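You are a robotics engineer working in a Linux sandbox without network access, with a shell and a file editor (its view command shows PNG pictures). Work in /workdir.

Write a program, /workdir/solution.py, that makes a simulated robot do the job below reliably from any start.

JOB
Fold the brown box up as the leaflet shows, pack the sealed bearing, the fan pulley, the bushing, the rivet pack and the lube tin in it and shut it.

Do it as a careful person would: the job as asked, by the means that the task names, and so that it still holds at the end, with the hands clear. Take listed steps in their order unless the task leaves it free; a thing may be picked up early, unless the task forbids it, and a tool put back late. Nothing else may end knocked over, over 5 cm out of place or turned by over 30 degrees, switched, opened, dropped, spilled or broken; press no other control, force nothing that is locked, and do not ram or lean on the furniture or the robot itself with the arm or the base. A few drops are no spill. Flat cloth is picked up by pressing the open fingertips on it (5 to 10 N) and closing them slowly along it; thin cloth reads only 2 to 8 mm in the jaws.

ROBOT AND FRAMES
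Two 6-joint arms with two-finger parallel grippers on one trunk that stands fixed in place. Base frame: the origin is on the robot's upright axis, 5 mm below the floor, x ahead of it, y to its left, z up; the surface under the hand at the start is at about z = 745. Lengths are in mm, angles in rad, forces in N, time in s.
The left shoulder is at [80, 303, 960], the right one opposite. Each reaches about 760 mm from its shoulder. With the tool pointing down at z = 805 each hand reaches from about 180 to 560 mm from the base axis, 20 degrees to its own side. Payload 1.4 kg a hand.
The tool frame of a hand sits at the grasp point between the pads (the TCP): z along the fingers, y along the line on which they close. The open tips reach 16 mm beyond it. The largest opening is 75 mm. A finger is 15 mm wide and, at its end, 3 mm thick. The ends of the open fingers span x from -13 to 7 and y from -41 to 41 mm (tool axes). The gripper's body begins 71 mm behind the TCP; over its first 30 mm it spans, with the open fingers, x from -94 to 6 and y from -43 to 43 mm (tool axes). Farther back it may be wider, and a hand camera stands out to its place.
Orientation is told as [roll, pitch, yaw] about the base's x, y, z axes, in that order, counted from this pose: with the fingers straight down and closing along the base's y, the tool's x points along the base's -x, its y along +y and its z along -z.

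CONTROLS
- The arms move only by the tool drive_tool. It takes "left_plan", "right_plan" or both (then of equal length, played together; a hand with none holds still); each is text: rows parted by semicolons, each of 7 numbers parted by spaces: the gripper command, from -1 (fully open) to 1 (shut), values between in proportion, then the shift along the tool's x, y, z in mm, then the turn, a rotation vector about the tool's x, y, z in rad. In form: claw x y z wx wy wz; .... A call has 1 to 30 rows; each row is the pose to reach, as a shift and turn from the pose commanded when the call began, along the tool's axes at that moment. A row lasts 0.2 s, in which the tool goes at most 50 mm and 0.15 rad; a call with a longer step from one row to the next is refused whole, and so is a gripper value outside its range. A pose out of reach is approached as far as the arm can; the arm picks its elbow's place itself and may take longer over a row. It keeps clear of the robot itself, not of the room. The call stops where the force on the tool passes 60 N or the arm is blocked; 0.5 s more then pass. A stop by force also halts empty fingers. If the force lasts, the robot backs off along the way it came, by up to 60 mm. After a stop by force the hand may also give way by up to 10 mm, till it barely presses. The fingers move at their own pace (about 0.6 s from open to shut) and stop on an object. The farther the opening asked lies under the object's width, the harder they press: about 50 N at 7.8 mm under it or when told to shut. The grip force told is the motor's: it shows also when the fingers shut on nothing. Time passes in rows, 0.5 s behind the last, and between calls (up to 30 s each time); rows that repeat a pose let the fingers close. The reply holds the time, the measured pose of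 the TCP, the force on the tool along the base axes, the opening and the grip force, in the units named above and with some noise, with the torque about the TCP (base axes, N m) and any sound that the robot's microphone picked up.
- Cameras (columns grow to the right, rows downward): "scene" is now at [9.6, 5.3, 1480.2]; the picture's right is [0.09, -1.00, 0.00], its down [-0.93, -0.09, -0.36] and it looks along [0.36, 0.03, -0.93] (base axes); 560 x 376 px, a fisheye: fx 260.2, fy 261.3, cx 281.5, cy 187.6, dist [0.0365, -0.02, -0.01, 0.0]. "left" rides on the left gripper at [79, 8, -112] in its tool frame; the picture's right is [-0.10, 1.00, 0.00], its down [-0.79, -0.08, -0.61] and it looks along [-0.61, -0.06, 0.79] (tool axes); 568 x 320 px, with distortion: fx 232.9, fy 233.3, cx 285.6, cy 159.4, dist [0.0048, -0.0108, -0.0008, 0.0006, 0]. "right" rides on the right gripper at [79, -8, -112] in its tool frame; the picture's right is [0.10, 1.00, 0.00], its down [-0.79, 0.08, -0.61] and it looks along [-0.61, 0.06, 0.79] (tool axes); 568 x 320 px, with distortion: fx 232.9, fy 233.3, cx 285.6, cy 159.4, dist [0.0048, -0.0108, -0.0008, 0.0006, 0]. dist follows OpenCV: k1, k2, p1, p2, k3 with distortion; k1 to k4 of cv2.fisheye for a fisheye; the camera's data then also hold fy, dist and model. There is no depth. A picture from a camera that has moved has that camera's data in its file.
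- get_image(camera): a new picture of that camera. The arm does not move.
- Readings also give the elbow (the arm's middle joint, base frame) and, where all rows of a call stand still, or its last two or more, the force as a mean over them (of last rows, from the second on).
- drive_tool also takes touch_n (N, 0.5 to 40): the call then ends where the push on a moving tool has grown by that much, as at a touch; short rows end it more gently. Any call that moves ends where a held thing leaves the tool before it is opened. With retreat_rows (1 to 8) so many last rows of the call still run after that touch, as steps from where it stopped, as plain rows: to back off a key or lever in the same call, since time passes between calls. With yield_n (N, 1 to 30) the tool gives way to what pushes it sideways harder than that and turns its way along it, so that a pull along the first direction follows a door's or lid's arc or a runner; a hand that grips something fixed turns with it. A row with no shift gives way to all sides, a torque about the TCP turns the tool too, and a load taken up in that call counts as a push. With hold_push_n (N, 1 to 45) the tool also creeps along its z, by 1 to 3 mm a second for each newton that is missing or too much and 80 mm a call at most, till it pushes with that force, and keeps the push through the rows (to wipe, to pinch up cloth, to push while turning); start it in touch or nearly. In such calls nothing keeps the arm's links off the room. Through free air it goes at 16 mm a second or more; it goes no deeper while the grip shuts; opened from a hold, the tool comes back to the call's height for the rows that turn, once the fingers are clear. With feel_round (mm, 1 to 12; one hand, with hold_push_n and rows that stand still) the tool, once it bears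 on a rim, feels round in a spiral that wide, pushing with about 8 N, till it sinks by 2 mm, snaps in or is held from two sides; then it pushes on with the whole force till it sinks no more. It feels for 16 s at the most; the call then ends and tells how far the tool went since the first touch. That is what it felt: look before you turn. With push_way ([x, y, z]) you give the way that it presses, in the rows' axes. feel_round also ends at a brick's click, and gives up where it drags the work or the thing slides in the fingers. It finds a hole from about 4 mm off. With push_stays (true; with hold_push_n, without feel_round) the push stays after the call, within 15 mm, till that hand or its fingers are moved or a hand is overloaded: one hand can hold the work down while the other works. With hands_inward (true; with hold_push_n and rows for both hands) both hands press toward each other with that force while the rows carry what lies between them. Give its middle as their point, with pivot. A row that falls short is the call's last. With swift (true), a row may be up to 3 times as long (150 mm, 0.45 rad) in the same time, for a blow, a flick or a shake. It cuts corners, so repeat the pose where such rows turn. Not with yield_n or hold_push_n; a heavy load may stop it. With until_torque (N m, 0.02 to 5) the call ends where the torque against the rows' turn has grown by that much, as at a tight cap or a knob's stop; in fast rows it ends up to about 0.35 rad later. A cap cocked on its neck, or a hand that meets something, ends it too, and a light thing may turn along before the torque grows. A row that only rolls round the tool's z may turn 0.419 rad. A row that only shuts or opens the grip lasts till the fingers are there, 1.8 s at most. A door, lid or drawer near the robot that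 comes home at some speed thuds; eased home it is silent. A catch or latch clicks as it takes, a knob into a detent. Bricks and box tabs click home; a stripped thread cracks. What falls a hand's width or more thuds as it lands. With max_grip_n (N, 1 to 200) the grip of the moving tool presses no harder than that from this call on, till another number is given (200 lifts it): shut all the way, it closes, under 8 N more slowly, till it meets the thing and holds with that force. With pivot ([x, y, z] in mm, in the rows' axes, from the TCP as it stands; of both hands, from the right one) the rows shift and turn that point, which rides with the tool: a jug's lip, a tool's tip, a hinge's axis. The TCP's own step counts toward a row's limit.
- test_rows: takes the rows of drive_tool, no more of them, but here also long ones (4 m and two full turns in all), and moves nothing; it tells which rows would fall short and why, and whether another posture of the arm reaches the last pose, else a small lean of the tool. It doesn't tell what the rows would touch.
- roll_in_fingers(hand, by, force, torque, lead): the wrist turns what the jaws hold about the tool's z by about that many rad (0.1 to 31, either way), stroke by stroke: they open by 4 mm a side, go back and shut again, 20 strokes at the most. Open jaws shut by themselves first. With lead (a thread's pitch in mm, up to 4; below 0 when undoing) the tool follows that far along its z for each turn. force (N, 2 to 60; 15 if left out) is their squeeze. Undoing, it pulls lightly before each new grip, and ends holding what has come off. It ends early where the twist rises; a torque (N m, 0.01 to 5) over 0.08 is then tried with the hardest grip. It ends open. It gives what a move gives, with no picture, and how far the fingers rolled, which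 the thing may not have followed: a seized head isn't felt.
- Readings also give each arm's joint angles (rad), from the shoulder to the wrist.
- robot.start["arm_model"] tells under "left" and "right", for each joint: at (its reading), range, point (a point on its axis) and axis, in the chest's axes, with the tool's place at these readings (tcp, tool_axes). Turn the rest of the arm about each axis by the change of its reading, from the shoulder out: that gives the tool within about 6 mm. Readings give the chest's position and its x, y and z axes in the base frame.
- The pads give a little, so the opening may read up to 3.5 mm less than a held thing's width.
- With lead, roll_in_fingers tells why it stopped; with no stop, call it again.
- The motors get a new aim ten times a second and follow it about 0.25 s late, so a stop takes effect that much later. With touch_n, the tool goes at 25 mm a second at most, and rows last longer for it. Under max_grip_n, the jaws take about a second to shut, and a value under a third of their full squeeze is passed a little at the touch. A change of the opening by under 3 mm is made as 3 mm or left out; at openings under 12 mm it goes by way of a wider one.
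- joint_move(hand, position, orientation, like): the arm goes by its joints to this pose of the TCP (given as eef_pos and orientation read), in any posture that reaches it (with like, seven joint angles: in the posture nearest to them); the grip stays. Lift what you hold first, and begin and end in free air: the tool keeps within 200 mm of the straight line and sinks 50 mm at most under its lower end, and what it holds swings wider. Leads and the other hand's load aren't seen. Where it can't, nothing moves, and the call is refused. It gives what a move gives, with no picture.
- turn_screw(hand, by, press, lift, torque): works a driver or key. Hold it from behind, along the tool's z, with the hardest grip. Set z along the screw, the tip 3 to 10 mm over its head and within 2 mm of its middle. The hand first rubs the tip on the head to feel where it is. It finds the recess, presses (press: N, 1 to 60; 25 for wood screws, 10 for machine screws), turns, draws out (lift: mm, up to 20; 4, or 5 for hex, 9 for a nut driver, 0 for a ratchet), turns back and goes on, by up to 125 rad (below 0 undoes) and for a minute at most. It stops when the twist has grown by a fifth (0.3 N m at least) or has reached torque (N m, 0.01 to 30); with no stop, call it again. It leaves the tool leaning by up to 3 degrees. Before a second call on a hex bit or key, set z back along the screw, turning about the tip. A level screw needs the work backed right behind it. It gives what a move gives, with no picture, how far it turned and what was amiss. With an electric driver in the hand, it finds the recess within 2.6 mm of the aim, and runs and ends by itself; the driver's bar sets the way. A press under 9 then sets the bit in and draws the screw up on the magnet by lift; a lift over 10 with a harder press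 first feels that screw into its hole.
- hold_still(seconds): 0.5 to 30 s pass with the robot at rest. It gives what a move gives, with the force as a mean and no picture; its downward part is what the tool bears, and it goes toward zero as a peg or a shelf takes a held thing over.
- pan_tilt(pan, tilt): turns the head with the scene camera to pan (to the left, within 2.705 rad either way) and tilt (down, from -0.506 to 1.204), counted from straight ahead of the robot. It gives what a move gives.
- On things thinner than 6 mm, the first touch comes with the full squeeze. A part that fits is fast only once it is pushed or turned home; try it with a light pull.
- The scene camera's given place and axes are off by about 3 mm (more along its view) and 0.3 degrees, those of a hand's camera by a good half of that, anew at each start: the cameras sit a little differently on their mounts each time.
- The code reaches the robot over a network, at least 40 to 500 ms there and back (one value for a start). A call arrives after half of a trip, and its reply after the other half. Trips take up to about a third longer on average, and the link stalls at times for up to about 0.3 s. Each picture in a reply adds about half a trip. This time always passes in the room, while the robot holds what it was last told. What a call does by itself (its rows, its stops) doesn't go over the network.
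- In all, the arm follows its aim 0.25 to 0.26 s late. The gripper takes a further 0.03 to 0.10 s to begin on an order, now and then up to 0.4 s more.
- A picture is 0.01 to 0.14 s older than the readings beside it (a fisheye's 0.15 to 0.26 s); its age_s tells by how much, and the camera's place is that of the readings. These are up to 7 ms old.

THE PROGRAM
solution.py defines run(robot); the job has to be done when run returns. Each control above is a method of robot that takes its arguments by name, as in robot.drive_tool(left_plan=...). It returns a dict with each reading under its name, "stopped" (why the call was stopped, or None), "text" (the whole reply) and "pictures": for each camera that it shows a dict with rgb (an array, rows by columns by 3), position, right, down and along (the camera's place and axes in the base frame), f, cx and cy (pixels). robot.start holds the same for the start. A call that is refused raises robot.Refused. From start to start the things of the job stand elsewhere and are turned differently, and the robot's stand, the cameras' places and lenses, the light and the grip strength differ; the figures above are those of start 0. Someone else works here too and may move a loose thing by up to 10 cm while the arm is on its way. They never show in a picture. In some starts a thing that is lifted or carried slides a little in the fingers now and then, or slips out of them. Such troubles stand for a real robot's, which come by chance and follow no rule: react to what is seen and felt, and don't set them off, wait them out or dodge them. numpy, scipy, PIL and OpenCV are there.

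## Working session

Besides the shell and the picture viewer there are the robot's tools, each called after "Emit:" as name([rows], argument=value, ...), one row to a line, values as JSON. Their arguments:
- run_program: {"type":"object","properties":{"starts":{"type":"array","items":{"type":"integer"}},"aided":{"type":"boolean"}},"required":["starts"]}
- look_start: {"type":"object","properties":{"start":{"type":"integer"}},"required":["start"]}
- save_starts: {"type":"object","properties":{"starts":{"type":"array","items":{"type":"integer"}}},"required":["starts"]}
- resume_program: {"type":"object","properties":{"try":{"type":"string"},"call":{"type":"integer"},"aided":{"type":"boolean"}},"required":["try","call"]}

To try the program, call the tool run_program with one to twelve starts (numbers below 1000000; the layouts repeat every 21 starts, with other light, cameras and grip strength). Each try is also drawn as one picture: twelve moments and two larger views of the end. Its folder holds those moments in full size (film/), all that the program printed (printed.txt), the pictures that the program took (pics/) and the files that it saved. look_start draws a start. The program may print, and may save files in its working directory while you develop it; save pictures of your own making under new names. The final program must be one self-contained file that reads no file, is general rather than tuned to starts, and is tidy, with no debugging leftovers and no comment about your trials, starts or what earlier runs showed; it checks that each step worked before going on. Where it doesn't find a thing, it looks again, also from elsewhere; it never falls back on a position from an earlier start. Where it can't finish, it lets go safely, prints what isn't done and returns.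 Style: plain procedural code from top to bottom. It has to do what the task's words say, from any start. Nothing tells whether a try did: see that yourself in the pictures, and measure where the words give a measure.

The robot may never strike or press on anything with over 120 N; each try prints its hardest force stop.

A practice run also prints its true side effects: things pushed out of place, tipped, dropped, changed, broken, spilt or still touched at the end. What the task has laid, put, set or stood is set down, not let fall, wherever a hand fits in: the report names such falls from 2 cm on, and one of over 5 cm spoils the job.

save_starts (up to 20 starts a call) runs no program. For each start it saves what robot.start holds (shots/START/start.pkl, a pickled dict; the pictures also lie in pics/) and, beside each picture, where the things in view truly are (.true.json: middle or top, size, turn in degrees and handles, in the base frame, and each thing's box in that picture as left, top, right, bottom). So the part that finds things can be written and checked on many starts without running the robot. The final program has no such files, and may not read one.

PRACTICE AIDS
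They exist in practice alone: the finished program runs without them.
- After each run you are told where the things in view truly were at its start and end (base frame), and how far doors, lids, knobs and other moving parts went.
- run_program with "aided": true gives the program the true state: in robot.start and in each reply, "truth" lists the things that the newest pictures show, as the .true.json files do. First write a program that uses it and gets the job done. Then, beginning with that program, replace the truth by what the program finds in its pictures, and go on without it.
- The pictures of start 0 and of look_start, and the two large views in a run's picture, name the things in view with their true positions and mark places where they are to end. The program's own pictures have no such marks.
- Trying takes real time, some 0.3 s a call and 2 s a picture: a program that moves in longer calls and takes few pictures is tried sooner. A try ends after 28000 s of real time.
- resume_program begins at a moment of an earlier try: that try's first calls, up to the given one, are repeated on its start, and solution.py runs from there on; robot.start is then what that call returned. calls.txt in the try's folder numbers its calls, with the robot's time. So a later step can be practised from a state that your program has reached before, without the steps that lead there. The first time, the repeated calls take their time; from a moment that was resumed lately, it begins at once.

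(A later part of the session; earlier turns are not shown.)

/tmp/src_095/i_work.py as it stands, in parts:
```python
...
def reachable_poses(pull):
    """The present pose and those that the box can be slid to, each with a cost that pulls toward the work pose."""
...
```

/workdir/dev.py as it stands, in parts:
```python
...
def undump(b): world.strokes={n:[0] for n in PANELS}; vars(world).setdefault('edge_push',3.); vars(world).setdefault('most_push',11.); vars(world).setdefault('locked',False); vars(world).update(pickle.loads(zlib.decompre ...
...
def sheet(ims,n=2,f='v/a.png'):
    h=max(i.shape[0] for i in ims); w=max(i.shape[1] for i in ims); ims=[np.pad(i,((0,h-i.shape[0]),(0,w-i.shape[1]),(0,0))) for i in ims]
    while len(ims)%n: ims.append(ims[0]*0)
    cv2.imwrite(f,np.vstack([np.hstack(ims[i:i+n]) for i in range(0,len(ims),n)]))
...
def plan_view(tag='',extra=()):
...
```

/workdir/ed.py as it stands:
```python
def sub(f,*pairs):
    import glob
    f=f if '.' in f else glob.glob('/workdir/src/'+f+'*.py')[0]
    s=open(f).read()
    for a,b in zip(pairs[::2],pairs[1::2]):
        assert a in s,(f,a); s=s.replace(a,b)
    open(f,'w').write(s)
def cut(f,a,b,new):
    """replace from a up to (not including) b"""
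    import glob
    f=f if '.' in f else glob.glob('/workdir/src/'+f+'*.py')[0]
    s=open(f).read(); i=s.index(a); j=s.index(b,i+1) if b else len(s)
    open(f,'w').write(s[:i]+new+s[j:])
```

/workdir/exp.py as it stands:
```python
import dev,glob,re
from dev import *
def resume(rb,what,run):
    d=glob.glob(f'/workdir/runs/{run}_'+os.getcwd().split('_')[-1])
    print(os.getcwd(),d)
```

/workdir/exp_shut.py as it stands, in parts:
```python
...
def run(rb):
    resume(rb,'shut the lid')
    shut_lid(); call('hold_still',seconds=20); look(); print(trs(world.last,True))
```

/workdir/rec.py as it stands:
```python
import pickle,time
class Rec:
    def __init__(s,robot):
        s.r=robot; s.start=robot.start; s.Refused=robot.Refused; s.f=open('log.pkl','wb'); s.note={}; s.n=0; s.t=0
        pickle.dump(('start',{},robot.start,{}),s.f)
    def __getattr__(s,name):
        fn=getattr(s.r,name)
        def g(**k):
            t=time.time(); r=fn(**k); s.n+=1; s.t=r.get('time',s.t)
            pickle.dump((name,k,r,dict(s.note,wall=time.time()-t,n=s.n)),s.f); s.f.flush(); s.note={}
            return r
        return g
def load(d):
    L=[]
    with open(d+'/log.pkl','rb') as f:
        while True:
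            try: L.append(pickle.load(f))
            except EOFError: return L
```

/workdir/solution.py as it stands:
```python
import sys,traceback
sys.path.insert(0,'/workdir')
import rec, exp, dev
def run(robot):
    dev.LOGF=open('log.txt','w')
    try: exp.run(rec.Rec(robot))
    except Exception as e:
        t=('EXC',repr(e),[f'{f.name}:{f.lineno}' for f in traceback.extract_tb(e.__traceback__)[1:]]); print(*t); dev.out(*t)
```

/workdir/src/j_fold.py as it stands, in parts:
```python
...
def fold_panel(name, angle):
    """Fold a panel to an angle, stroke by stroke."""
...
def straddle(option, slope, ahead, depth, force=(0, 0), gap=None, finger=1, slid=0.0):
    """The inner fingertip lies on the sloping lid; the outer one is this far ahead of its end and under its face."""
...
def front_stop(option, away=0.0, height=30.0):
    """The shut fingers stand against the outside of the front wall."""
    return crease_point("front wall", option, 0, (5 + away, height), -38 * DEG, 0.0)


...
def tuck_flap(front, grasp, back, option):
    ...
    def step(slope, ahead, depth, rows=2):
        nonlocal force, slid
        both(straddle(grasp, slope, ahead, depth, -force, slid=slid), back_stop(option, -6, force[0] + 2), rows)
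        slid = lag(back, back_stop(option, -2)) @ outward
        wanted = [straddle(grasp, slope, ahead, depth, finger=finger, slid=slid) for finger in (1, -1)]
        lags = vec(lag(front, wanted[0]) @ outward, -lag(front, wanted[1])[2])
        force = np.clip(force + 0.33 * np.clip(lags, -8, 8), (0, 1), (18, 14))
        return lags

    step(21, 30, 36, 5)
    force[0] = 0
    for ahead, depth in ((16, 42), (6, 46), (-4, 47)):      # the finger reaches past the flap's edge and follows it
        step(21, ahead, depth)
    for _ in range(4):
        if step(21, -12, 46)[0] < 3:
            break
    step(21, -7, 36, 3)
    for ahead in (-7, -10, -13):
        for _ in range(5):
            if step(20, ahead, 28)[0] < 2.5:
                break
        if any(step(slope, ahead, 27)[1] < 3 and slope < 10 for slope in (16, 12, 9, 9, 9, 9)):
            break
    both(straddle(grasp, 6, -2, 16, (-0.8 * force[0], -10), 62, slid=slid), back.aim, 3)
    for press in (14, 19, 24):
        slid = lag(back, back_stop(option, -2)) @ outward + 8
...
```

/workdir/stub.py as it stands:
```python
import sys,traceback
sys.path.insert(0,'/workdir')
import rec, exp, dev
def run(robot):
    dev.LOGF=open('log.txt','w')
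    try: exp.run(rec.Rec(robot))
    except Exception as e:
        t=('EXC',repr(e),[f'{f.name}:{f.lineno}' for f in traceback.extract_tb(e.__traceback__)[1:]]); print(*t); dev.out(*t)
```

```bash
cd /workdir && cat src/k_run.py dev.py brief.py
```

```text
# ---------------------------------------------------------------- the job

def let_go():
    """Set down what a hand still holds, and take both hands out of the way."""
    for arm in sorted(world.arms, key=lambda arm: arm.read_gap):
        if not at_rest(arm):
            arm.aim, held, arm.load = here(arm), arm.load and arm.read_gap > 20, None
            if held:
                move(arm, shifted(arm.aim, (table_height() + 20 - arm.aim[0][2]) * EZ), step=5)
            grip(arm, min(arm.read_gap + 16, 75) if held else 75, 20)
            backs = [shifted(arm.aim, 45 * EZ - length * arm.aim[1][:, 2]) for length in (20, 60)]
            if arm.aim[0][2] < table_height() + 150:
                move(arm, max(backs, key=lambda point: min(joint_margin(arm, true_joints_for(arm, *point[:2])), 0.1)))
    doubt_all()
    for arm in sorted(world.arms, key=lambda arm: -arm.read_p[2]):
        rest(arm)


def achieve(what, done, action, tries=6):
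    """Repeat an action till it is seen to have worked."""
    for _ in range(tries):
        if done():
            return
        checkpoint(what)  # DEV
        try:
            action()
        except Failed as trouble:
            print("%s: %s" % (what, trouble))
            log("TROUBLE", trouble)  # DEV
            let_go()
            take_stock()
    if not done():
        raise Failed("could not " + what)


def fold(name, least, action, tries=6):
    achieve("fold the " + name, lambda: angle_of(name) > least * DEG, action, tries)


def fold_tray():
    world.work_pose[0] = 410
    sides = sorted(WALLS[:2], key=lambda name: -plan_hands(pinch_task(name, 48, 31 * DEG), None, (), [])[0])
    for name in 2 * sides:
        fold(name, 72, lambda: fold_panel(name, 142 * DEG), 10)
    for name in FRONT_EARS:
        fold(name, 70, lambda: fold_ear(name, 147 * DEG))
    for name in ("left back ear", "right back ear"):
        fold(name, 76, lambda: fold_ear(name, (110 if angle_of(name) < 40 * DEG else 162) * DEG))


def fold_front():
    world.work_pose[0] = 435
    fold("front wall", 30, lambda: raise_front() if angle_of(*FRONT) > 10 * DEG else lift_inner_wall(), 16)
    achieve("lock the inner wall", lambda: world.locked and angle_of("front wall") > 75 * DEG, roll_hem, 9)


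def fold_lid():
    for name in ("left wing", "right wing"):
        fold(name, 84, lambda: fold_panel(name, 160 * DEG))
    fold("flap", 48, lambda: fold_panel("flap", 100 * DEG))
    achieve("lift the lid", lambda: angle_of("back wall", "lid") > 14 * DEG, lift_lid)
    achieve("raise the back wall", lambda: angle_of("back wall", "lid") > 42 * DEG, raise_back)


def pack(name):
    """Take a part one move toward its place in the box, which is slid aside if it stands in the way."""
    if not plan_packing(world.parts[name])[1]:
        middle = [(box_point(0, 0, CARD / 2), heading, 0) for heading in HEADINGS]
        place_box([grasp_task(middle, 15 * DEG, 60)], lambda: GOOD_RATING * bool(plan_packing(world.parts[name])[1]))
    action, plan = plan_packing(world.parts[name])
    if not plan:
        raise Failed("no hand gets at the " + name)
    log("pack", name, plan[0].hand[0], *[vec(*o) for o in plan[1:3]]) if action is transfer else log("drag", name, plan[0].hand[0], vec(*plan[1]))  # DEV
    action(world.parts[name], *plan)
    take_stock()


def pack_parts():
    world.work_pose += vec(-10, -20 * world.front_arm.side, 20 * DEG * world.front_arm.side)
    place_for_shutting(3)
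    world.tray_ready = True
    for name in sorted(PARTS, key=lambda name: (name != "bushing",
                                                -norm(world.parts[name].centre - world.front_arm.shoulder))):
        achieve("pack the " + name, lambda: name in world.packed, lambda: pack(name), 9)


def shut_box():
    achieve("shut the lid", lambda: angle_of("back wall", "lid") > 170 * DEG, shut_lid)


def run(robot):
    begin(robot)
    steps = [("finding the things", survey), ("folding the sides and ears", fold_tray),
             ("folding the front wall", fold_front), ("folding the back wall and lid", fold_lid),
             ("packing the parts", pack_parts), ("shutting the box", shut_box)]
    try:
        while steps:
            steps[0][1]()
            steps.pop(0)
    except (Failed, robot.Refused) as trouble:
        print("Stopped, %s. Not done: %s." % (trouble, ", ".join(name for name, _ in steps)))
        try:
            let_go()
        except (Failed, robot.Refused) as more:
            print("The hands are not fully clear:", more)
import glob,os,pickle
D=os.path.dirname(os.path.abspath(__file__))
for f in sorted(glob.glob(D+'/src/*.py')): exec(compile(open(f).read(),f,'exec'))
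np.set_printoptions(suppress=True,precision=1,linewidth=200)
SH={'left side':'Ls','right side':'Rs','left front ear':'Lfe','right front ear':'Rfe','left back ear':'Lbe','right back ear':'Rbe','front wall':'F','wall top':'T','inner wall':'I','back wall':'B','lid':'Lid','lid flap':'Fl','left lid wing':'Lw','right lid wing':'Rw'}
MY={v:k.replace('lid flap','flap').replace('lid wing','wing') for k,v in SH.items()}
def tr(r):
    o={}
    for t in r.get('truth',[]):
        if 'now' in t and t['name'][10:] in SH: o[SH[t['name'][10:]]]=t['now']
        if t['name']=='brown box': o['box']=(*t['centre'],t['yaw'],t['tilt'])
    return o
_seen={}
def trs(r,all=False):
    o=[]
    for k,v in sorted(tr(r).items()):
        v=tuple(int(a) for a in v) if k=='box' else round(v)
        if all or np.abs(np.subtract(_seen.get(k,0),v)).max()>(2 if k=='box' else 1): o.append(f'{k}={v}'.replace(' ','')); _seen[k]=v
    return ' '.join(o)
LOGF=None
def out(*a):
    t=' '.join(' '.join(str(v).split()).replace('[ ','[').replace(', ',',') for v in a)
    if LOGF: LOGF.write(t+'\n'); LOGF.flush()
    else: print(t)
log=lambda *a:out(*[np.array(v) if isinstance(v,list) and v and isinstance(v[0],np.floating) else v for v in a])
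def show(a,tag='',t=vec(7,0,16)):
    p,R=tool_pose(a); c,Rb=box_pose()
    I=lambda v:','.join('%d'%round(x) for x in v)
    out(' ',tag,'tip',I(Rb.T@(p+R@t-c)),'F',I(Rb.T@np.array(world.last.get(a.hand+'_contact_force',[0,0,0]))),trs(world.last))
import zlib
def dump(): return zlib.compress(pickle.dumps({k:v for k,v in vars(world).items() if k not in('robot','last')}),1)
def undump(b): world.strokes={n:[0] for n in PANELS}; vars(world).setdefault('edge_push',3.); vars(world).setdefault('most_push',11.); vars(world).setdefault('locked',False); vars(world).update(pickle.loads(zlib.decompress(b) if b[0]==0x78 else b))
def checkpoint(what):
    if LOGF: open(f'ck_{world.robot.n}.pkl','wb').write(dump())
    out('##',world.robot.n,what,'t%d'%world.robot.t)
def restore(rb,run,n):
    undump(open(glob.glob(f'{D}/runs/{run}*/ck_{n}.pkl')[0],'rb').read()); world.robot=rb; rb.n=n
def snapshot(): return {'world':dump()}
def overlay(view,k=2):
    im=cv2.resize(view.picture['rgb'][...,::-1],None,fx=k,fy=k,interpolation=cv2.INTER_CUBIC)
    cs,_=cv2.findContours(cv2.resize(np.uint8(view.hidden>0),None,fx=k,fy=k),cv2.RETR_LIST,cv2.CHAIN_APPROX_NONE); cv2.drawContours(im,cs,-1,(255,0,255),1)
    e=getattr(view,'edges',None) or visible_edges(view,world.x,camera_pose(view,world.x)); off=getattr(view,'offset',np.zeros(len(e.panel)))
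    for p,o,b in zip(e.pixels,off,e.beyond):
        cv2.circle(im,tuple(np.int32(((p+.5)*k-.5)*16)),12,(0,255,0) if abs(o)<1.2 else (0,0,255) if np.isfinite(o) else (255,255,0) if b>=0 else (0,255,255),-1,cv2.LINE_AA,4)
    return im[::-1,::-1].copy() if view.arm else im
def sheet(ims,n=2,f='v/a.png'):
    h=max(i.shape[0] for i in ims); w=max(i.shape[1] for i in ims); ims=[np.pad(i,((0,h-i.shape[0]),(0,w-i.shape[1]),(0,0))) for i in ims]
    while len(ims)%n: ims.append(ims[0]*0)
    cv2.imwrite(f,np.vstack([np.hstack(ims[i:i+n]) for i in range(0,len(ims),n)]))
def why(task,arms=None,blocks=(),touched=None):
    keys=stack([task[1](*o) for o in task[0]]); p,R,gap,force=keys
    touched=(card_blocks() if touched is None else touched)+[table_block()]
    for a in arms or world.arms:
        q=true_joints_for(a,p,R); m=joint_margin(a,q); c=clearance(a,q,gap,fixed_blocks()+list(blocks),touched)
        push=joint_loads(a,q,force)[1]; s=strain(a,q,push); am=joint_margin(a,q+push/STIFFNESS)
        k=np.argmax(np.minimum.reduce([(m-.05)/.2,(c-2)/20,(1.25-s)/.25,(am-.04)/.15]).min(1)); print(a.hand,np.round(task[0][k],2).tolist(),'jm',m[k].round(2).tolist(),'cl',c[k].round(),'strain',s[k].round(2).tolist(),'aim',am[k].round(2).tolist())

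TRUE={}; THINGS={}; FRESH={}; world.clicks=0
def note_truth(r):
    t=tr(r); TRUE.update(t); THINGS.update({t['name']:t for t in r.get('truth',[])})
    if r.get('pictures'): FRESH.update(t)
    else: FRESH.clear()
def part_error(p): return 'err %s'%(p.centre[:2]-THINGS[p.name]['centre'][:2]).round() if p.name in THINGS else ''
_est={}
def compare(q):
    o=[]
    for k,n in MY.items():
        g=round(world.x[crease(n)]/DEG); t=round(FRESH[k]) if k in FRESH else None; g0,t0=_est.get(k,(0,0))
        if abs(g-g0)>2 or t is not None and abs(t-t0)>3: o.append(f'{k}{g}'+(f'({t})' if t is not None and abs(t-g)>2 else '')); _est[k]=g,t0 if t is None else t
    p=world.x[POSE]*[1,1,1/DEG]
    if np.abs(p-_est.get('p',0)).max()>4: o.append('@%d,%d,%d'%tuple(p.round())); _est['p']=p
    if 'box' in FRESH:
        v=FRESH['box']; e=np.r_[world.x[BOX][:3]-v[:3],wrap(world.x[BOX][3]-v[3]*DEG)/DEG]
        if np.abs(e-_est.get('e',99)).max()>3.5: o.append('err%d,%d,%d,%d'%tuple(e.round())); _est['e']=e
    if o or q<.8: out(' L%d'%world.robot.n,'%.2f'%q,*o)
def state(run,n):
    """offline: the world as it was at the last picture up to call n"""
    import rec
    L=rec.load(glob.glob(D+'/runs/'+run+'*')[0])
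    undump([x[3] for x in L[1:] if 'world' in x[3] and x[3]['n']<=n][-1]['world']); return L
def patch():
    """older pickles lack the furniture"""
    if hasattr(world,'furniture'):
        old=bool(world.furniture); del world.furniture; R=turn(EZ,0.03)
        world.table=block((540,0,table_height()),(360,620,.1),R) if old else block((600,0,table_height()),(300,500,.1))
        foot=vec(650,30,table_height()); world.walls=[]; world.table_warmth=-.1
        world.leaflet=[block(foot + R @ vec(87, 0, 125), (153, 222, 3), R @ turn(EY, -55 * DEG)),block(foot + R @ vec(140, 0, 50), (70, 215, 50), R)]*old
        for a in world.arms: a.table_warmth=-.1
def plan_view(tag='',extra=()):
    k=.26; im=np.full((270,380,3),255,np.uint8); P=lambda p:np.int32(np.stack([190-k*p[...,1],265-k*p[...,0]],-1)*16)
    def rect(b,c,t=1): cv2.polylines(im,[P(b[:3]+(vec((1,1,0),(1,-1,0),(-1,-1,0),(-1,1,0))*b[3:6])@b[7:].reshape(3,3).T)],True,c,t,cv2.LINE_AA,4)
    rect(world.table,(200,120,0)); rect(PLINTH,(0,0,0)); [rect(b,(120,120,120)) for b in world.leaflet[:1]]
    for a in world.arms: cv2.circle(im,tuple(P(a.shoulder)),int(480*k*16),(200,255,200),1,cv2.LINE_AA,4)
    for x,c in [(world.x,(40,100,180))]+[(e,(0,170,0)) for e in extra]:
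        for n,it in PANELS.items(): cv2.polylines(im,[P(np.array([panel_point(n,p,x) for p in it.outline]))],True,c,1,cv2.LINE_AA,4)
    for n,p in world.parts.items(): cv2.circle(im,tuple(P(p.centre)),int(p.size[0]/2*k*16),{'s':(130,130,130),'f':(0,0,0),'b':(0,180,220),'r':(0,0,255),'l':(255,0,0)}[n[0]],-1,cv2.LINE_AA,4)
    cv2.putText(im,str(tag),(3,14),0,.5,(0,0,0)); im[0]=im[:,0]=0
    return im
def restore_at(rb,run,n):
    """the world at any call of an earlier run"""
    import rec
    for name,k,r,note in rec.load(glob.glob(D+'/runs/'+run+'*')[0])[1:]:
        if note['n']>n: break
        if 'world' in note: undump(note['world'])
        for arm in getattr(world,'arms',[]):
            if 'left_eef_pos' in r: read_arm(arm,r)
            if arm.hand+'_plan' in k:
                row=np.array(k[arm.hand+'_plan'].split(';')[-1].split(),float); p,R=chain(arm,arm.command)[:2]
                arm.command=solve_joints(arm,p+R@row[1:4],R@rot(row[4:])); arm.gap=37.5*(1-row[0])
    world.robot=rb; rb.n=n; world.last=rb.start
    for arm in world.arms: arm.aim=here(arm)
def tips(a,tag=''):
    p,R=tool_pose(a); c,Rb=box_pose(); I=lambda v:','.join('%.0f'%x for x in v)
    t=[Rb.T@(p+R@vec(1+6*np.sign(-R[2,0]),s*a.read_gap/2,16)-c) for s in(-1,1)]
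    out(tag,*['%s,%.1f'%(I(v[:2]),v[2]) for v in t],'gap',a.read_gap,a.read_grip,'F',I(Rb.T@world.last.get(a.hand+'_contact_force',np.zeros(3))),'T',I(100*Rb.T@world.last.get(a.hand+'_wrist_torque',np.zeros(3))),trs(world.last))
def hem_state(arm,tag):
    t=tr(world.last); p,R=tool_pose(arm); c,Rb=box_pose()
    out(' ',tag,'tip',(Rb.T@(p+R@vec(-5,0,16)-c)+[0,91.5,0]).round(),'rail',(Rb.T@(p+R@RAIL-c)+[0,91.5,0]).round(),'gap',arm.read_gap,arm.read_grip,'F',(Rb.T@world.last.get(arm.hand+'_contact_force',np.zeros(3))).round(),[t.get(k) for k in('F','T','I','Ls')],t.get('box'))

def panel_point(name, point, x=None):
    shift, R = panel_frames(world.x if x is None else x)[name]
    return shift + world.x[SIZE] * R @ point
def lid_state(front,back,option=None):
    t={x['name']:x for x in world.last.get('truth',[])}
    if 'brown box' not in t: return
    b=t['brown box']; R=turn(EZ,b['yaw']*DEG); c=np.array(b['centre']); I=lambda v:','.join('%.0f'%x for x in v)
    c=c+_est.get('e',np.zeros(3))[:3]
    f=sorted([((tool_point(front,vec(7,s*front.read_gap/2,16))-c)@R)[1:].tolist() for s in(-1,1)])
    out('  ',option,'f',*map(I,f),'F',I((world.last[front.hand+'_contact_force']@R)[1:]),'| b',I(((tool_point(back,vec(-6,0,-4))-c)@R)),'F',I((world.last[back.hand+'_contact_force']@R)[1:]),'| slid %.0f'%((box_pose()[0]-c)@R)[1],*['%s%.0f'%(k,v) for k,v in sorted(tr(world.last).items()) if k in('B','Lid','Fl')])
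"""brief.py RUN: one compact line per start"""
import sys,glob,re
for d in sorted(sum([glob.glob(f'runs/{a}*') for a in sys.argv[1:]],[])):
    o=[];last=None;n=0
    for l in open(d+'/log.txt'):
        w=l.split()
        if not w: continue
        if w[0]=='pinch': n+=1
        if w[0]=='##':
            if n: o.append('x%d'%n); n=0
            k=''.join(x[0] for x in w[2:-1] if x!='the'); o.append((k if k!=last else '+')+w[1]); last=k
        elif w[0]=='slide': o.append('@')
        elif w[0]=='park': o.append('park')
        elif w[0]=='hook': o.append('hook')
        elif w[0]=='POOR': o.append('POOR')
        elif w[0]=='carry' and float(w[1])>100: o.append('^%d'%float(w[1]))
        elif w[0]=='CUT': o.append('CUT:'+(re.findall("left the tool|body|other arm|blocked|force|out of reach",l) or ['?'])[-1].split()[-1])
        elif w[0] in('TROUBLE','EXC'): t='!'+' '.join(w[1:])[:34]+'!'; o+=[t] if t not in o[-3:] else ['!']
    print(d[5:],*o)
```

```bash
cd /workdir && sed "s/resume(rb,'shut the lid')/resume(rb,'shut the lid','095')/" exp_shut.py > exp.py && cp stub.py solution.py && cat exp.py && grep '^##' runs/095_start67/log.txt | tail -8
```

```text
import dev,os
from dev import *
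def resume(rb,what,run='069'):
    s=os.getcwd().split('start')[-1].split('_')[0]
    n=[int(l.split()[1]) for l in open(f'{D}/runs/{run}_start{s}/log.txt') if l.startswith('##') and what in l][0]
    restore(rb,f'{run}_start{s}',n); dev.LOGF=None
def run(rb):
    resume(rb,'shut the lid','095')
    shut_lid(); call('hold_still',seconds=20); look(); print(trs(world.last,True))
## 925 pack the rivet pack t2185
## 947 shut the lid t2235
## 981 shut the lid t2304
## 1076 shut the lid t2472
## 1125 shut the lid t2568
## 1162 shut the lid t2655
## 1196 shut the lid t2736
## 1230 end t2819
```

Emit:
resume_program(try="095_start67", call=947, aided=true)

```text
start 67: the program ran to its end; ended at 2380 s after 62 calls; force stops 0; side effects: none; picture: runs/096_start67/film.png
truly, at the start (base frame, mm): brown box middle [460.0, -89.0, 745.0], turned 140.0 degrees; sealed bearing middle [485.0, -551.0, 752.0], turned -164.0 degrees; brown box inside top [459.0, -90.0, 746.0], turned 140.0 degrees; fan pulley middle [478.0, -659.0, 755.0], turned 87.0 degrees; bushing middle [379.0, -568.0, 752.0], turned 168.0 degrees; rivet pack middle [430.0, 173.0, 754.0], turned -62.0 degrees; lube tin middle [714.0, 34.0, 753.0], turned 6.0 degrees; brown box right front ear middle [439.0, 82.0, 745.0], turned to -0.0 degrees (shut 90.0, open 0.0); brown box lid flap middle [248.0, -344.0, 745.0], turned to 0.0 degrees (shut 90.0, open 0.0); brown box right side middle [364.0, -9.0, 745.0], turned to 0.0 degrees (shut 90.0, open 0.0); brown box left lid wing middle [402.0, -339.0, 745.0], turned to 0.0 degrees (shut 90.0, open 0.0)
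truly, at the end (base frame, mm): brown box middle [424.0, -7.0, 745.0], turned -160.0 degrees; sealed bearing middle [403.0, -68.0, 755.0], turned -35.0 degrees; brown box inside top [425.0, -8.0, 746.0], turned -160.0 degrees; fan pulley middle [367.0, -1.0, 758.0], turned -159.0 degrees; bushing middle [423.0, -20.0, 755.0], turned -82.0 degrees; rivet pack middle [470.0, -34.0, 757.0], turned -119.0 degrees; lube tin middle [444.0, 33.0, 756.0], turned -67.0 degrees; brown box right lid wing middle [367.0, -134.0, 870.0], turned to 90.6 degrees (shut 90.0, open 0.0); brown box wall top middle [394.0, 77.0, 793.0], turned to 79.2 degrees (shut 90.0, open 0.0); brown box front wall middle [393.0, 80.0, 769.0], turned to 89.5 degrees (shut 90.0, open 0.0); brown box right back ear middle [384.0, -116.0, 769.0], turned to 88.3 degrees (shut 90.0, open 0.0); brown box inner wall middle [395.0, 73.0, 770.0], turned to 99.8 degrees (shut 90.0, open 0.0); brown box lid flap middle [457.0, -98.0, 956.0], turned to 81.6 degrees (shut 90.0, open 0.0); brown box lid middle [465.0, -119.0, 868.0], turned to 43.5 degrees (shut 90.0, open 0.0); brown box right side middle [328.0, -41.0, 769.0], turned to 88.7 degrees (shut 90.0, open 0.0); brown box back wall middle [461.0, -108.0, 763.0], turned to 48.8 degrees (shut 90.0, open 0.0)
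truly, parts that move: brown box right front ear turns from 90 (shut) to 0 (open) degrees: -0 at the start, -12.3 to 136.4 on the way, 89.6 at the end; brown box lid flap turns from 90 (shut) to 0 (open) degrees: 0 at the start, 0 to 138.1 on the way, 81.6 at the end; brown box right side turns from 90 (shut) to 0 (open) degrees: 0 at the start, 0 to 140.4 on the way, 88.7 at the end; brown box left lid wing turns from 90 (shut) to 0 (open) degrees: 0 at the start, 0 to 154 on the way, 91.5 at the end; brown box lid turns from 90 (shut) to 0 (open) degrees: -0 at the start, -0.6 to 75.9 on the way, 43.5 at the end; brown box right lid wing turns from 90 (shut) to 0 (open) degrees: 0 at the start, 0 to 154.5 on the way, 90.6 at the end; brown box back wall turns from 90 (shut) to 0 (open) degrees: -0 at the start, -2.1 to 90.6 on the way, 48.8 at the end; brown box right back ear turns from 90 (shut) to 0 (open) degrees: 0 at the start, -12.3 to 153.8 on the way, 88.3 at the end
-5,101,49 F 7,1 | slid 1 B91 Fl99 Lid60
 [0. 6.3] f -53,82 20,100 F -5,6 | b -5,101,49 F 3,2 | slid 1 B91 Fl111 Lid56
CUT stopped in row 2 (left hand): the held thing left the tool; the commanded pose is now the measured one
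 [0. 8.9] f -40,80 15,95 F -2,4 | b -5,102,47 F 2,2 | slid 3 B90 Fl138 Lid60
 [0. 11.1] f -40,72 14,91 F 4,4 | b 1,104,46 F -0,2 | slid 3 B90 Fl138 Lid64
 [0. 13.8] f -41,62 12,85 F 4,6 | b -3,104,46 F -1,1 | slid 3 B91 Fl138 Lid68
 [0. 14.] f -41,56 11,82 F 4,6 | b -3,105,45 F -1,-1 | slid 3 B91 Fl137 Lid71
 [0. 14.] f -41,56 11,81 F 4,6 | b -3,105,45 F -0,-0 | slid 3 B91 Fl137 Lid71
 [0. 14.] f -41,56 11,81 F 3,6 | b -3,105,45 F -0,-1 | slid 3 B91 Fl137 Lid71
 [0. 14.] f -41,56 11,81 F 3,7 | b -3,105,45 F 0,-0 | slid 3 B91 Fl137 Lid71
 [0. 14.] f -37,78 18,95 F -2,5 | b -3,107,45 F -0,-1 | slid 3 B87 Fl137 Lid65
 [0. 14.] f -38,74 16,92 F 1,8 | b -1,106,43 F 0,-0 | slid 3 B88 Fl137 Lid66
 [0. 14.] f -40,65 13,87 F 1,8 | b -0,105,43 F 0,-0 | slid 3 B89 Fl137 Lid69
 [0. 14.] f -42,57 10,82 F 1,8 | b 0,105,43 F 0,-1 | slid 3 B90 Fl137 Lid71
 [0. 14.] f -41,57 11,82 F 1,8 | b 0,105,43 F 0,-1 | slid 3 B90 Fl137 Lid71
 [0. 14.] f -41,57 11,82 F 0,8 | b 0,105,43 F 1,-0 | slid 3 B90 Fl137 Lid71
 [0. 14.] f -41,57 11,82 F 1,8 | b 0,105,43 F 0,-2 | slid 3 B90 Fl137 Lid71
 [0. 14.] f -36,78 20,94 F -3,6 | b 0,109,43 F 0,-0 | slid 3 B84 Fl137 Lid68
 [0. 14.] f -36,73 18,92 F 1,10 | b 0,109,43 F 0,-1 | slid 3 B84 Fl137 Lid70
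 [0. 14.] f -38,64 15,86 F -1,10 | b 0,109,43 F 1,-1 | slid 3 B85 Fl136 Lid73
 [0. 14.] f -39,57 14,81 F 1,9 | b 0,108,43 F 0,-2 | slid 3 B85 Fl136 Lid76
 [0. 14.] f -38,57 14,82 F -2,10 | b 0,108,43 F -0,-0 | slid 3 B85 Fl136 Lid76
 [0. 14.] f -38,57 14,82 F -3,11 | b 0,108,43 F 0,-1 | slid 3 B85 Fl136 Lid76
 [0. 14.] f -38,57 14,82 F -2,10 | b 0,108,43 F 1,-1 | slid 3 B85 Fl136 Lid76
 [0. 14.] f -44,67 16,85 F -8,11 | b 1,108,43 F 2,-1 | slid 3 B85 Fl132 Lid73
 [0. 14.] f -57,79 17,85 F -8,17 | b 2,107,43 F 3,-1 | slid 3 B85 Fl119 Lid74
 [0. 14.] f -58,78 17,83 F -4,21 | b 2,107,43 F 6,2 | slid 3 B85 Fl118 Lid74
 [0. 14.] f -58,73 17,79 F -5,24 | b 2,107,42 F 3,-2 | slid 3 B85 Fl118 Lid74
 [0. 14.] f -58,73 16,78 F -4,25 | b 0,110,42 F -0,-1 | slid 2 B85 Fl118 Lid74
 [0. 14.] f -59,79 16,83 F -2,12 | b 4,112,40 F -0,-2 | slid 2 B85 Fl119 Lid74
 [0. 14.] f -84,117 -9,113 F 0,-2 | b -2,113,44 F -1,-2 | slid 2 B85 Fl82 Lid64
L1005 0.94 B47 Lid46 Fl80
B=49 F=90 Fl=82 I=100 Lid=44 Rbe=88 Rs=89 Rw=91 T=79 box=(424,-7,745,-160,0)
```

```bash
cd /workdir && head -20 runs/096_start67/printed.txt; sed -n "/^## 947 /,/^## 981 /p" runs/095_start67/log.txt | head -30; diff /tmp/src_095/j_fold.py src/j_fold.py
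```

```text
plan shut [0. 1. 0.5] [20. 1. 0.4]
L952 0.86 Ls89(92) Rs88 Lfe90 Rfe90 Lbe94 Rbe90 F90 T82(79) I98 B41 Lid10(7) Fl55 Lw96 Rw88 @425,-5,200 err0,3,2,0
L956 0.95 Rbe90 B90 Lid64 Rw88(92)
 [0. 2.] f -112,85 -38,94 F -4,1 | b -5,101,48 F 3,3 | slid 1 B90 Fl54 Lid70
 [0. 1.] f -103,74 -29,89 F 3,-0 | b -5,101,48 F 4,4 | slid 1 B91 Fl54 Lid71
 [2. 1.] f -96,69 -24,89 F 0,2 | b -5,102,48 F 5,2 | slid 1 B90 Fl67 Lid70
 [4.5 1. ] f -61,74 8,102 F -5,1 | b -5,101,48 F 7,1 | slid 1 B91 Fl100 Lid59
 [1.9 3.6] f -63,72 7,98 F -7,5 | b -5,101,49 F 7,1 | slid 1 B91 Fl99 Lid60
 [0. 6.3] f -53,82 20,100 F -5,6 | b -5,101,49 F 3,2 | slid 1 B91 Fl111 Lid56
CUT stopped in row 2 (left hand): the held thing left the tool; the commanded pose is now the measured one
 [0. 8.9] f -40,80 15,95 F -2,4 | b -5,102,47 F 2,2 | slid 3 B90 Fl138 Lid60
 [0. 11.1] f -40,72 14,91 F 4,4 | b 1,104,46 F -0,2 | slid 3 B90 Fl138 Lid64
 [0. 13.8] f -41,62 12,85 F 4,6 | b -3,104,46 F -1,1 | slid 3 B91 Fl138 Lid68
 [0. 14.] f -41,56 11,82 F 4,6 | b -3,105,45 F -1,-1 | slid 3 B91 Fl137 Lid71
 [0. 14.] f -41,56 11,81 F 4,6 | b -3,105,45 F -0,-0 | slid 3 B91 Fl137 Lid71
 [0. 14.] f -41,56 11,81 F 3,6 | b -3,105,45 F -0,-1 | slid 3 B91 Fl137 Lid71
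 [0. 14.] f -41,56 11,81 F 3,7 | b -3,105,45 F 0,-0 | slid 3 B91 Fl137 Lid71
 [0. 14.] f -37,78 18,95 F -2,5 | b -3,107,45 F -0,-1 | slid 3 B87 Fl137 Lid65
 [0. 14.] f -38,74 16,92 F 1,8 | b -1,106,43 F 0,-0 | slid 3 B88 Fl137 Lid66
 [0. 14.] f -40,65 13,87 F 1,8 | b -0,105,43 F 0,-0 | slid 3 B89 Fl137 Lid69
## 947 shut the lid t2235
plan shut [0. 1. 0.7] [20. 1. 0.4]
L952 0.85 err-2,2,2,0
L956 0.95 B90 Lid61 err2,2,2,0
 [0. 2.] f -110,94 -52,98 F 3,1 | b -2,100,48 F 3,3 | slid 0 B90 Fl54 Lid71
 [0. 1.] f -96,89 -39,97 F -0,2 | b -1,99,48 F 3,1 | slid 0 B90 Fl54 Lid70
 [0.8 1. ] f -84,88 -27,96 F -5,0 | b -2,99,48 F 5,1 | slid 0 B91 Fl54 Lid74
 [0.7 1.2] f -81,83 -24,91 F -5,1 | b -2,99,48 F 4,1 | slid 0 B91 Fl54 Lid77
 [2.1 1. ] f -77,80 -20,88 F -2,3 | b -2,100,48 F 5,2 | slid 0 B91 Fl54 Lid79
 [3.5 1. ] f -78,79 -21,87 F -8,1 | b -1,100,49 F 8,4 | slid 0 B91 Fl54 Lid79
 [5.3 1. ] f -79,79 -21,87 F -10,1 | b -1,100,49 F 10,3 | slid 0 B91 Fl54 Lid79
 [7.4 1. ] f -79,79 -21,87 F -9,1 | b -1,100,48 F 10,3 | slid 0 B91 Fl54 Lid79
CUT stopped in row 2 (left hand): the arm was blocked (hand on something outside); the commanded pose is now the measured one
TROUBLE a move was cut short: stopped in row 2 (left hand): the arm was blocked (hand on something outside); the commanded pose is now the measured one
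L981 0.95 B48(51) Lid53(48) Fl49(54) Lw92 Rw85(92) @424,7,199
## 981 shut the lid t2304
429c429
< def straddle(option, slope, ahead, depth, force=(0, 0), gap=58.0, finger=1, slid=0.0):
---
> def straddle(option, slope, ahead, depth, force=(0, 0), gap=None, finger=1, slid=0.0):
430a431
>     gap = gap or np.interp(depth, (28, 36), (58, 75))
451c452,457
< OVER = vec(90, 45) * DEG
---
> def swing_angles(count):
>     """The angles that the back wall and the lid go through, from where they rest, as the lid is pushed over."""
>     wall, lid = lid_angles()
>     slopes = np.r_[np.linspace(min(wall + lid, 53 * DEG), 135 * DEG, count - 1), 152 * DEG]
>     walls = np.minimum(wall + 0.6 * (slopes - wall - lid), np.pi / 2)
>     return np.c_[walls, slopes - walls]
455,457c461,462
<     first = lid_push(option, np.minimum(lid_angles(), vec(45, 8) * DEG), 20, gap=55)
<     return [shifted(first, 45 * hinge_frame("back wall")[2]), first, lid_push(option, OVER, gap=55),
<             lid_push(option, vec(90, 62) * DEG, gap=55), back_stop(option, 0, 10)]
---
>     first, *others = (lid_push(option, now, away, gap=55) for now, away in zip(swing_angles(3), (20, 0, 0)))
>     return [shifted(first, 45 * hinge_frame("back wall")[2]), first, *others, back_stop(option, 0, 10)]
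461c466
<     return [front_stop(option, 30, 70), front_stop(option), straddle(option, 42, 32, 24),
---
>     return [front_stop(option, 30, 70), front_stop(option), straddle(option, 42, 34, 36),
503c508
<     step(21, 32, 25, 5)
---
>     step(21, 30, 36, 5)
505,506c510,515
<     for ahead in (16, 6, -2):
<         step(21, ahead, 28)
---
>     for ahead, depth in ((16, 42), (6, 46), (-4, 47)):      # the finger reaches past the flap's edge and follows it
>         step(21, ahead, depth)
>     for _ in range(4):
>         if step(21, -12, 46)[0] < 3:
>             break
>     step(21, -7, 36, 3)
534d542
<     start = np.minimum(lid_angles(), vec(45, 8) * DEG)
540,543c548,552
<     move(back, *[lid_push(option, now, gap=55) for now in np.linspace(start, OVER, 8)[1:]],
<          lid_push(option, vec(90, 62) * DEG, 0, (0, -2), 55), step=14)
<     expect("back wall", 90 * DEG, DEG)
<     expect("lid", 62 * DEG)
---
>     *angles, (wall, lid) = swing_angles(9)[1:]
>     move(back, *[lid_push(option, now, gap=55) for now in angles], lid_push(option, (wall, lid), 0, (0, -2), 55),
>          step=14)
>     expect("back wall", wall, DEG)
>     expect("lid", lid)
545,546c554,556
<     move(front, front_stop(grasp, 30), front_stop(grasp, 35, 150), straddle(grasp, 42, 32, 30), step=20)
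<     move(front, straddle(grasp, 21, 32, 24, (0, -1), finger=-1), step=8)
---
>     slid = -48 * np.cos(wall)
>     move(front, front_stop(grasp, 30), front_stop(grasp, 35, 150), straddle(grasp, 42, 34, 36, slid=slid), step=20)
>     move(front, straddle(grasp, 21, 34, 36, (0, -1), finger=-1, slid=slid), step=8)
```

```bash
cd /workdir && cat > t20.py <<'E'
import sys,glob,re
for d in sorted(sum([glob.glob(f'runs/{a}*') for a in sys.argv[1:]],[])):
    try: t=open(d+'/log.txt').read()
    except: continue
    if not t: t=open(d+'/printed.txt').read()
    if 'plan shut' not in t: continue
    s=t.split('plan shut')[1]
    v=[tuple(map(int,m)) for m in re.findall(r'slid -?\d+ B(\d+) Fl(\d+) Lid(\d+)',s)]
    if not v: continue
    pre=re.findall(r'pinch.*want 1[01]\d.*Fl=(\d+)',t)
    print(d[5:],'pre',pre,'Fl',' '.join(str(x[1]) for x in v[:14]),'end',v[-1], 'n',t.count('plan shut'))
E
python t20.py 08 09
```

```text
086_start47 pre [] Fl 56 57 50 34 27 27 26 24 23 21 19 19 19 23 end (91, 35, 68) n 1
087_start47 pre [] Fl 56 56 56 58 62 68 73 83 95 115 127 127 142 140 end (89, 124, 46) n 1
088_start47 pre [] Fl 56 58 72 94 115 111 110 109 98 89 89 89 88 end (90, 88, 92) n 1
089_start57 pre ['96'] Fl 56 56 59 81 114 112 104 104 104 88 89 89 89 end (91, 89, 92) n 1
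089_start58 pre ['82'] Fl 47 48 66 98 105 107 107 108 103 89 89 88 88 end (90, 88, 92) n 1
089_start62 pre ['94'] Fl 54 54 57 77 116 115 105 105 101 86 87 87 87 end (90, 87, 92) n 1
093_start42 pre ['97'] Fl 56 56 65 93 114 109 105 105 95 87 89 89 86 end (88, 86, 94) n 1
093_start48 pre ['98'] Fl 57 57 67 95 109 112 110 109 100 end (89, 100, 87) n 1
093_start59 pre ['96'] Fl 55 56 59 80 120 116 105 104 95 89 89 89 89 end (90, 89, 92) n 1
093_start61 pre ['82'] Fl 47 50 62 94 118 116 110 110 109 89 89 89 88 end (90, 88, 92) n 1
095_start65 pre ['94'] Fl 55 55 67 85 105 110 106 106 103 88 88 88 88 end (90, 88, 92) n 1
095_start67 pre ['93'] Fl 54 54 54 54 54 54 54 54 end (91, 54, 79) n 6
095_start68 pre ['95'] Fl 55 60 62 82 107 112 114 114 106 89 89 89 89 end (91, 89, 92) n 1
095_start69 pre ['96'] Fl 56 56 61 90 118 106 106 107 97 89 end (90, 89, 92) n 1
095_start70 pre ['94'] Fl 54 56 66 89 104 111 105 105 101 86 89 88 88 end (90, 88, 92) n 1
095_start71 pre ['102'] Fl 59 59 68 89 103 106 109 113 109 89 89 89 89 end (91, 89, 92) n 1
096_start67 pre [] Fl 54 54 67 100 99 111 138 138 138 137 137 137 137 137 end (85, 82, 64) n 1
```

```bash
cd /workdir && cat > /tmp/e.py <<'E'
from ed import *
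cut('j_fold','''    step(21, 30, 36, 5)
''','''    for ahead in (-7, -10, -13):''','''    step(21, 32, 34, 5)
    force[0] = 0
    for ahead, depth in ((19, 39), (11, 39), (4, 33), (-2, 28)):    # the finger starts just past the flap's edge
        step(21, ahead, depth)
''')
sub('j_fold','force + 0.33 * np.clip(lags, -8, 8)','force + (0.15 if depth > 30 else 0.33, 0.33) * np.clip(lags, -8, 8)')
E
cat ed.py; PYTHONPATH=. python /tmp/e.py; sed -n '/^def tuck_flap/,/^def shut_lid/p' src/j_fold.py | sed -n 18,42p
```

```text
def sub(f,*pairs):
    import glob
    f=f if '.' in f else glob.glob('/workdir/src/'+f+'*.py')[0]
    s=open(f).read()
    for a,b in zip(pairs[::2],pairs[1::2]):
        assert a in s,(f,a); s=s.replace(a,b)
    open(f,'w').write(s)
def cut(f,a,b,new):
    """replace from a up to (not including) b"""
    import glob
    f=f if '.' in f else glob.glob('/workdir/src/'+f+'*.py')[0]
    s=open(f).read(); i=s.index(a); j=s.index(b,i+1) if b else len(s)
    open(f,'w').write(s[:i]+new+s[j:])
        both(straddle(grasp, slope, ahead, depth, -force, slid=slid), back_stop(option, -6, force[0] + 2), rows)
        slid = lag(back, back_stop(option, -2)) @ outward
        wanted = [straddle(grasp, slope, ahead, depth, finger=finger, slid=slid) for finger in (1, -1)]
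        lags = vec(lag(front, wanted[0]) @ outward, -lag(front, wanted[1])[2])
        force = np.clip(force + (0.15 if depth > 30 else 0.33, 0.33) * np.clip(lags, -8, 8), (0, 1), (18, 14))
        return lags

    step(21, 32, 34, 5)
    force[0] = 0
    for ahead, depth in ((19, 39), (11, 39), (4, 33), (-2, 28)):    # the finger starts just past the flap's edge
        step(21, ahead, depth)
    for ahead in (-7, -10, -13):
        for _ in range(5):
            if step(20, ahead, 28)[0] < 2.5:
                break
        if any(step(slope, ahead, 27)[1] < 3 and slope < 10 for slope in (16, 12, 9, 9, 9, 9)):
            break
    both(straddle(grasp, 6, -2, 16, (-0.8 * force[0], -10), 62, slid=slid), back.aim, 3)
    for press in (14, 19, 24):
        slid = lag(back, back_stop(option, -2)) @ outward + 8
        both(straddle(grasp, 0, 12, -8, (0, -press), 75, -1, slid), back_stop(option, -slid, 6), 5)
        if lag(front, front.aim)[2] > -4:
            break
    wait(8)
    slid = lag(back, back_stop(option)) @ outward
```

Emit:
resume_program(try="095_start67", call=947, aided=true)

```text
start 67: the program ran to its end; ended at 2343 s after 39 calls; force stops 0; side effects: none; picture: runs/097_start67/film.png
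truly, at the start (base frame, mm): brown box middle [460.0, -89.0, 745.0], turned 140.0 degrees; sealed bearing middle [485.0, -551.0, 752.0], turned -164.0 degrees; brown box inside top [459.0, -90.0, 746.0], turned 140.0 degrees; fan pulley middle [478.0, -659.0, 755.0], turned 87.0 degrees; bushing middle [379.0, -568.0, 752.0], turned 168.0 degrees; rivet pack middle [430.0, 173.0, 754.0], turned -62.0 degrees; lube tin middle [714.0, 34.0, 753.0], turned 6.0 degrees; brown box right front ear middle [439.0, 82.0, 745.0], turned to -0.0 degrees (shut 90.0, open 0.0); brown box lid flap middle [248.0, -344.0, 745.0], turned to 0.0 degrees (shut 90.0, open 0.0); brown box right side middle [364.0, -9.0, 745.0], turned to 0.0 degrees (shut 90.0, open 0.0); brown box left lid wing middle [402.0, -339.0, 745.0], turned to 0.0 degrees (shut 90.0, open 0.0)
truly, at the end (base frame, mm): brown box middle [420.0, 3.0, 745.0], turned -160.0 degrees; brown box wall top middle [390.0, 87.0, 794.0], turned to 78.8 degrees (shut 90.0, open 0.0); brown box front wall middle [389.0, 90.0, 769.0], turned to 89.5 degrees (shut 90.0, open 0.0); brown box inner wall middle [391.0, 83.0, 771.0], turned to 100.2 degrees (shut 90.0, open 0.0); brown box right back ear middle [380.0, -105.0, 769.0], turned to 89.9 degrees (shut 90.0, open 0.0); brown box lid flap middle [393.0, 79.0, 766.0], turned to 85.8 degrees (shut 90.0, open 0.0); brown box right side middle [324.0, -31.0, 769.0], turned to 89.5 degrees (shut 90.0, open 0.0); brown box right lid wing middle [331.0, -33.0, 771.0], turned to 91.9 degrees (shut 90.0, open 0.0); brown box back wall middle [452.0, -83.0, 769.0], turned to 88.1 degrees (shut 90.0, open 0.0); brown box lid middle [422.0, -3.0, 789.0], turned to 94.1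 degrees (shut 90.0, open 0.0)
truly, parts that move: brown box right front ear turns from 90 (shut) to 0 (open) degrees: -0 at the start, -0 to -0 on the way, -0 at the end; brown box lid flap turns from 90 (shut) to 0 (open) degrees: 0 at the start, 0 to 118.3 on the way, 85.8 at the end; brown box right side turns from 90 (shut) to 0 (open) degrees: 0 at the start, 0 to 89.5 on the way, 89.5 at the end; brown box left lid wing turns from 90 (shut) to 0 (open) degrees: 0 at the start, 0 to 91.5 on the way, 91.5 at the end; brown box right lid wing turns from 90 (shut) to 0 (open) degrees: 91.9 at the start, 91.9 to 91.9 on the way, 91.9 at the end; brown box wall top turns from 90 (shut) to 0 (open) degrees: 79.3 at the start, 78.8 to 79.3 on the way, 78.8 at the end; brown box right back ear turns from 90 (shut) to 0 (open) degrees: 89 at the start, 89 to 93.3 on the way, 89.9 at the end; brown box front wall turns from 90 (shut) to 0 (open) degrees: 89.5 at the start, 89.5 to 89.5 on the way, 89.5 at the end
plan shut [0. 1. 0.5] [20. 1. 0.4]
L952 0.87 Ls89(92) Rs88 Lfe90 Rfe90 Lbe94 Rbe90 F90 T82(79) I98 B41 Lid10(7) Fl55 Lw96(92) Rw88(92) @424,-6,200 err-1,2,2,0
L956 0.97 B90 Lid62
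 [0. 2.] f -113,88 -42,97 F -1,-1 | b -6,100,50 F 2,2 | slid 1 B90 Fl54 Lid70
 [0. 1.] f -103,82 -29,96 F -0,3 | b -5,101,49 F 3,-0 | slid 1 B90 Fl54 Lid69
 [0.6 1.2] f -102,82 -28,93 F -8,4 | b -5,101,49 F 5,-0 | slid 1 B90 Fl52 Lid69
 [1.8 1.5] f -89,79 -21,88 F -6,0 | b -6,101,49 F 5,3 | slid 1 B91 Fl72 Lid71
 [2.6 1. ] f -83,82 -25,88 F -8,0 | b -6,101,50 F 7,2 | slid 1 B91 Fl80 Lid71
 [4.9 1. ] f -72,79 -15,88 F -4,3 | b -6,101,50 F 8,1 | slid 1 B91 Fl108 Lid71
 [5.1 1. ] f -70,68 -13,80 F -0,1 | b -6,101,50 F 11,3 | slid 1 B91 Fl116 Lid74
 [4.2 1. ] f -69,59 -13,75 F 0,0 | b -6,101,50 F 8,6 | slid 1 B91 Fl118 Lid75
 [2.2 1.7] f -67,50 -12,70 F 1,-0 | b -6,101,50 F 7,6 | slid 2 B91 Fl118 Lid78
 [0. 2.5] f -74,45 -12,57 F -5,6 | b -6,101,50 F 7,3 | slid 2 B90 Fl104 Lid85
 [0. 2.5] f -75,49 -0,46 F -1,10 | b -5,100,50 F 5,3 | slid 12 B91 Fl88 Lid92
 [0. 2.5] f -76,49 -1,45 F 2,8 | b -5,100,49 F 2,1 | slid 13 B91 Fl88 Lid92
 [0. 2.5] f -89,54 -15,46 F -0,-2 | b -6,100,49 F 4,4 | slid 13 B91 Fl88 Lid92
 [0. 2.5] f -87,107 -13,100 F -0,-2 | b -6,100,49 F 2,3 | slid 13 B91 Fl88 Lid92
L982 0.96 Lid91(94) Fl73(86) @422,3,200
B=88 F=90 Fl=86 I=100 Lid=94 Rbe=90 Rs=90 Rw=92 T=79 box=(420,3,745,-160,0)
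```

```bash
cd /workdir && cat > /tmp/e.py <<'E'
from ed import *
sub('k_run','fold_panel("flap", 100 * DEG)','fold_panel("flap", 105 * DEG)')
sub('j_fold','''front_stop(option), straddle(option, 42, 34, 36),''','''front_stop(option), straddle(option, 42, 34, 34),''',
'straddle(grasp, 42, 34, 36, slid=slid)','straddle(grasp, 42, 34, 34, slid=slid)','straddle(grasp, 21, 34, 36, (0, -1)','straddle(grasp, 21, 34, 34, (0, -1)')
E
PYTHONPATH=. python /tmp/e.py; python brief.py 095_start73 095_start66; cat > /tmp/t.py <<'E'
from dev import *
import time
ims=[]
for r,n in (('095_start73',644),('095_start66',1042)):
    undump(open(f'runs/{r}/ck_{n}.pkl','rb').read())
    x=world.x.copy(); x[POSE]=world.work_pose
    print(world.x[POSE]*[1,1,1/DEG],world.work_pose*[1,1,1/DEG],world.unmovable)
    poses,costs=reachable_poses(1.0); print(len(poses),costs.min(),np.sort(costs)[:5])
    ims.append(cv2.resize(plan_view(r,[x]),None,fx=1.5,fy=1.5))
sheet(ims)
E
OMP_NUM_THREADS=1 PYTHONPATH=. python /tmp/t.py
```

```text
095_start66 fls50 CUT:force !a move was cut short: stopped in r! x1 +143 x5 frs229 @ park park park CUT:force !a move was cut short: stopped in r! x2 +334 x4 flfe375 @ frfe405 flbe424 +442 frbe460 @ +490 ffw508 @ CUT:tool x1 +554 x1 +606 liw629 flw654 @ x5 frw779 @ x5 ff867 x3 ll925 @ rbw957 @ pb985 !the jaws did not get the bushing! +999 plt1020 prp1042 !no hand gets at the rivet pack! +1045 ! +1048 !no hand gets at the rivet pack! +1051 ! +1054 !no hand gets at the rivet pack! +1057 ! +1060 !no hand gets at the rivet pack! +1063 ! +1066 !no hand gets at the rivet pack! e1069
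095_start73 frs57 x7 fls148 CUT:body x3 +217 CUT:body x5 flfe272 frfe291 flbe310 @ +340 frbe358 @ +388 ffw406 CUT:tool x1 +434 @ @ @ liw469 flw500 @ x3 frw550 @ x3 ff605 x3 ll644 !the arms have no room to lift the ! +647 ! +650 !the arms have no room to lift the ! +653 ! +656 !the arms have no room to lift the ! +659 ! e662Traceback (most recent call last):
  File "/tmp/t.py", line 1, in <module>
    from dev import *
  File "/workdir/dev.py", line 3, in <module>
    for f in sorted(glob.glob(D+'/src/*.py')): exec(compile(open(f).read(),f,'exec'))
                                               ~~~~^^^^^^^^^^^^^^^^^^^^^^^^^^^^^^^^^^
  File "/workdir/src/a_base.py", line 10, in <module>
    import cv2
ModuleNotFoundError: No module named 'cv2'
```

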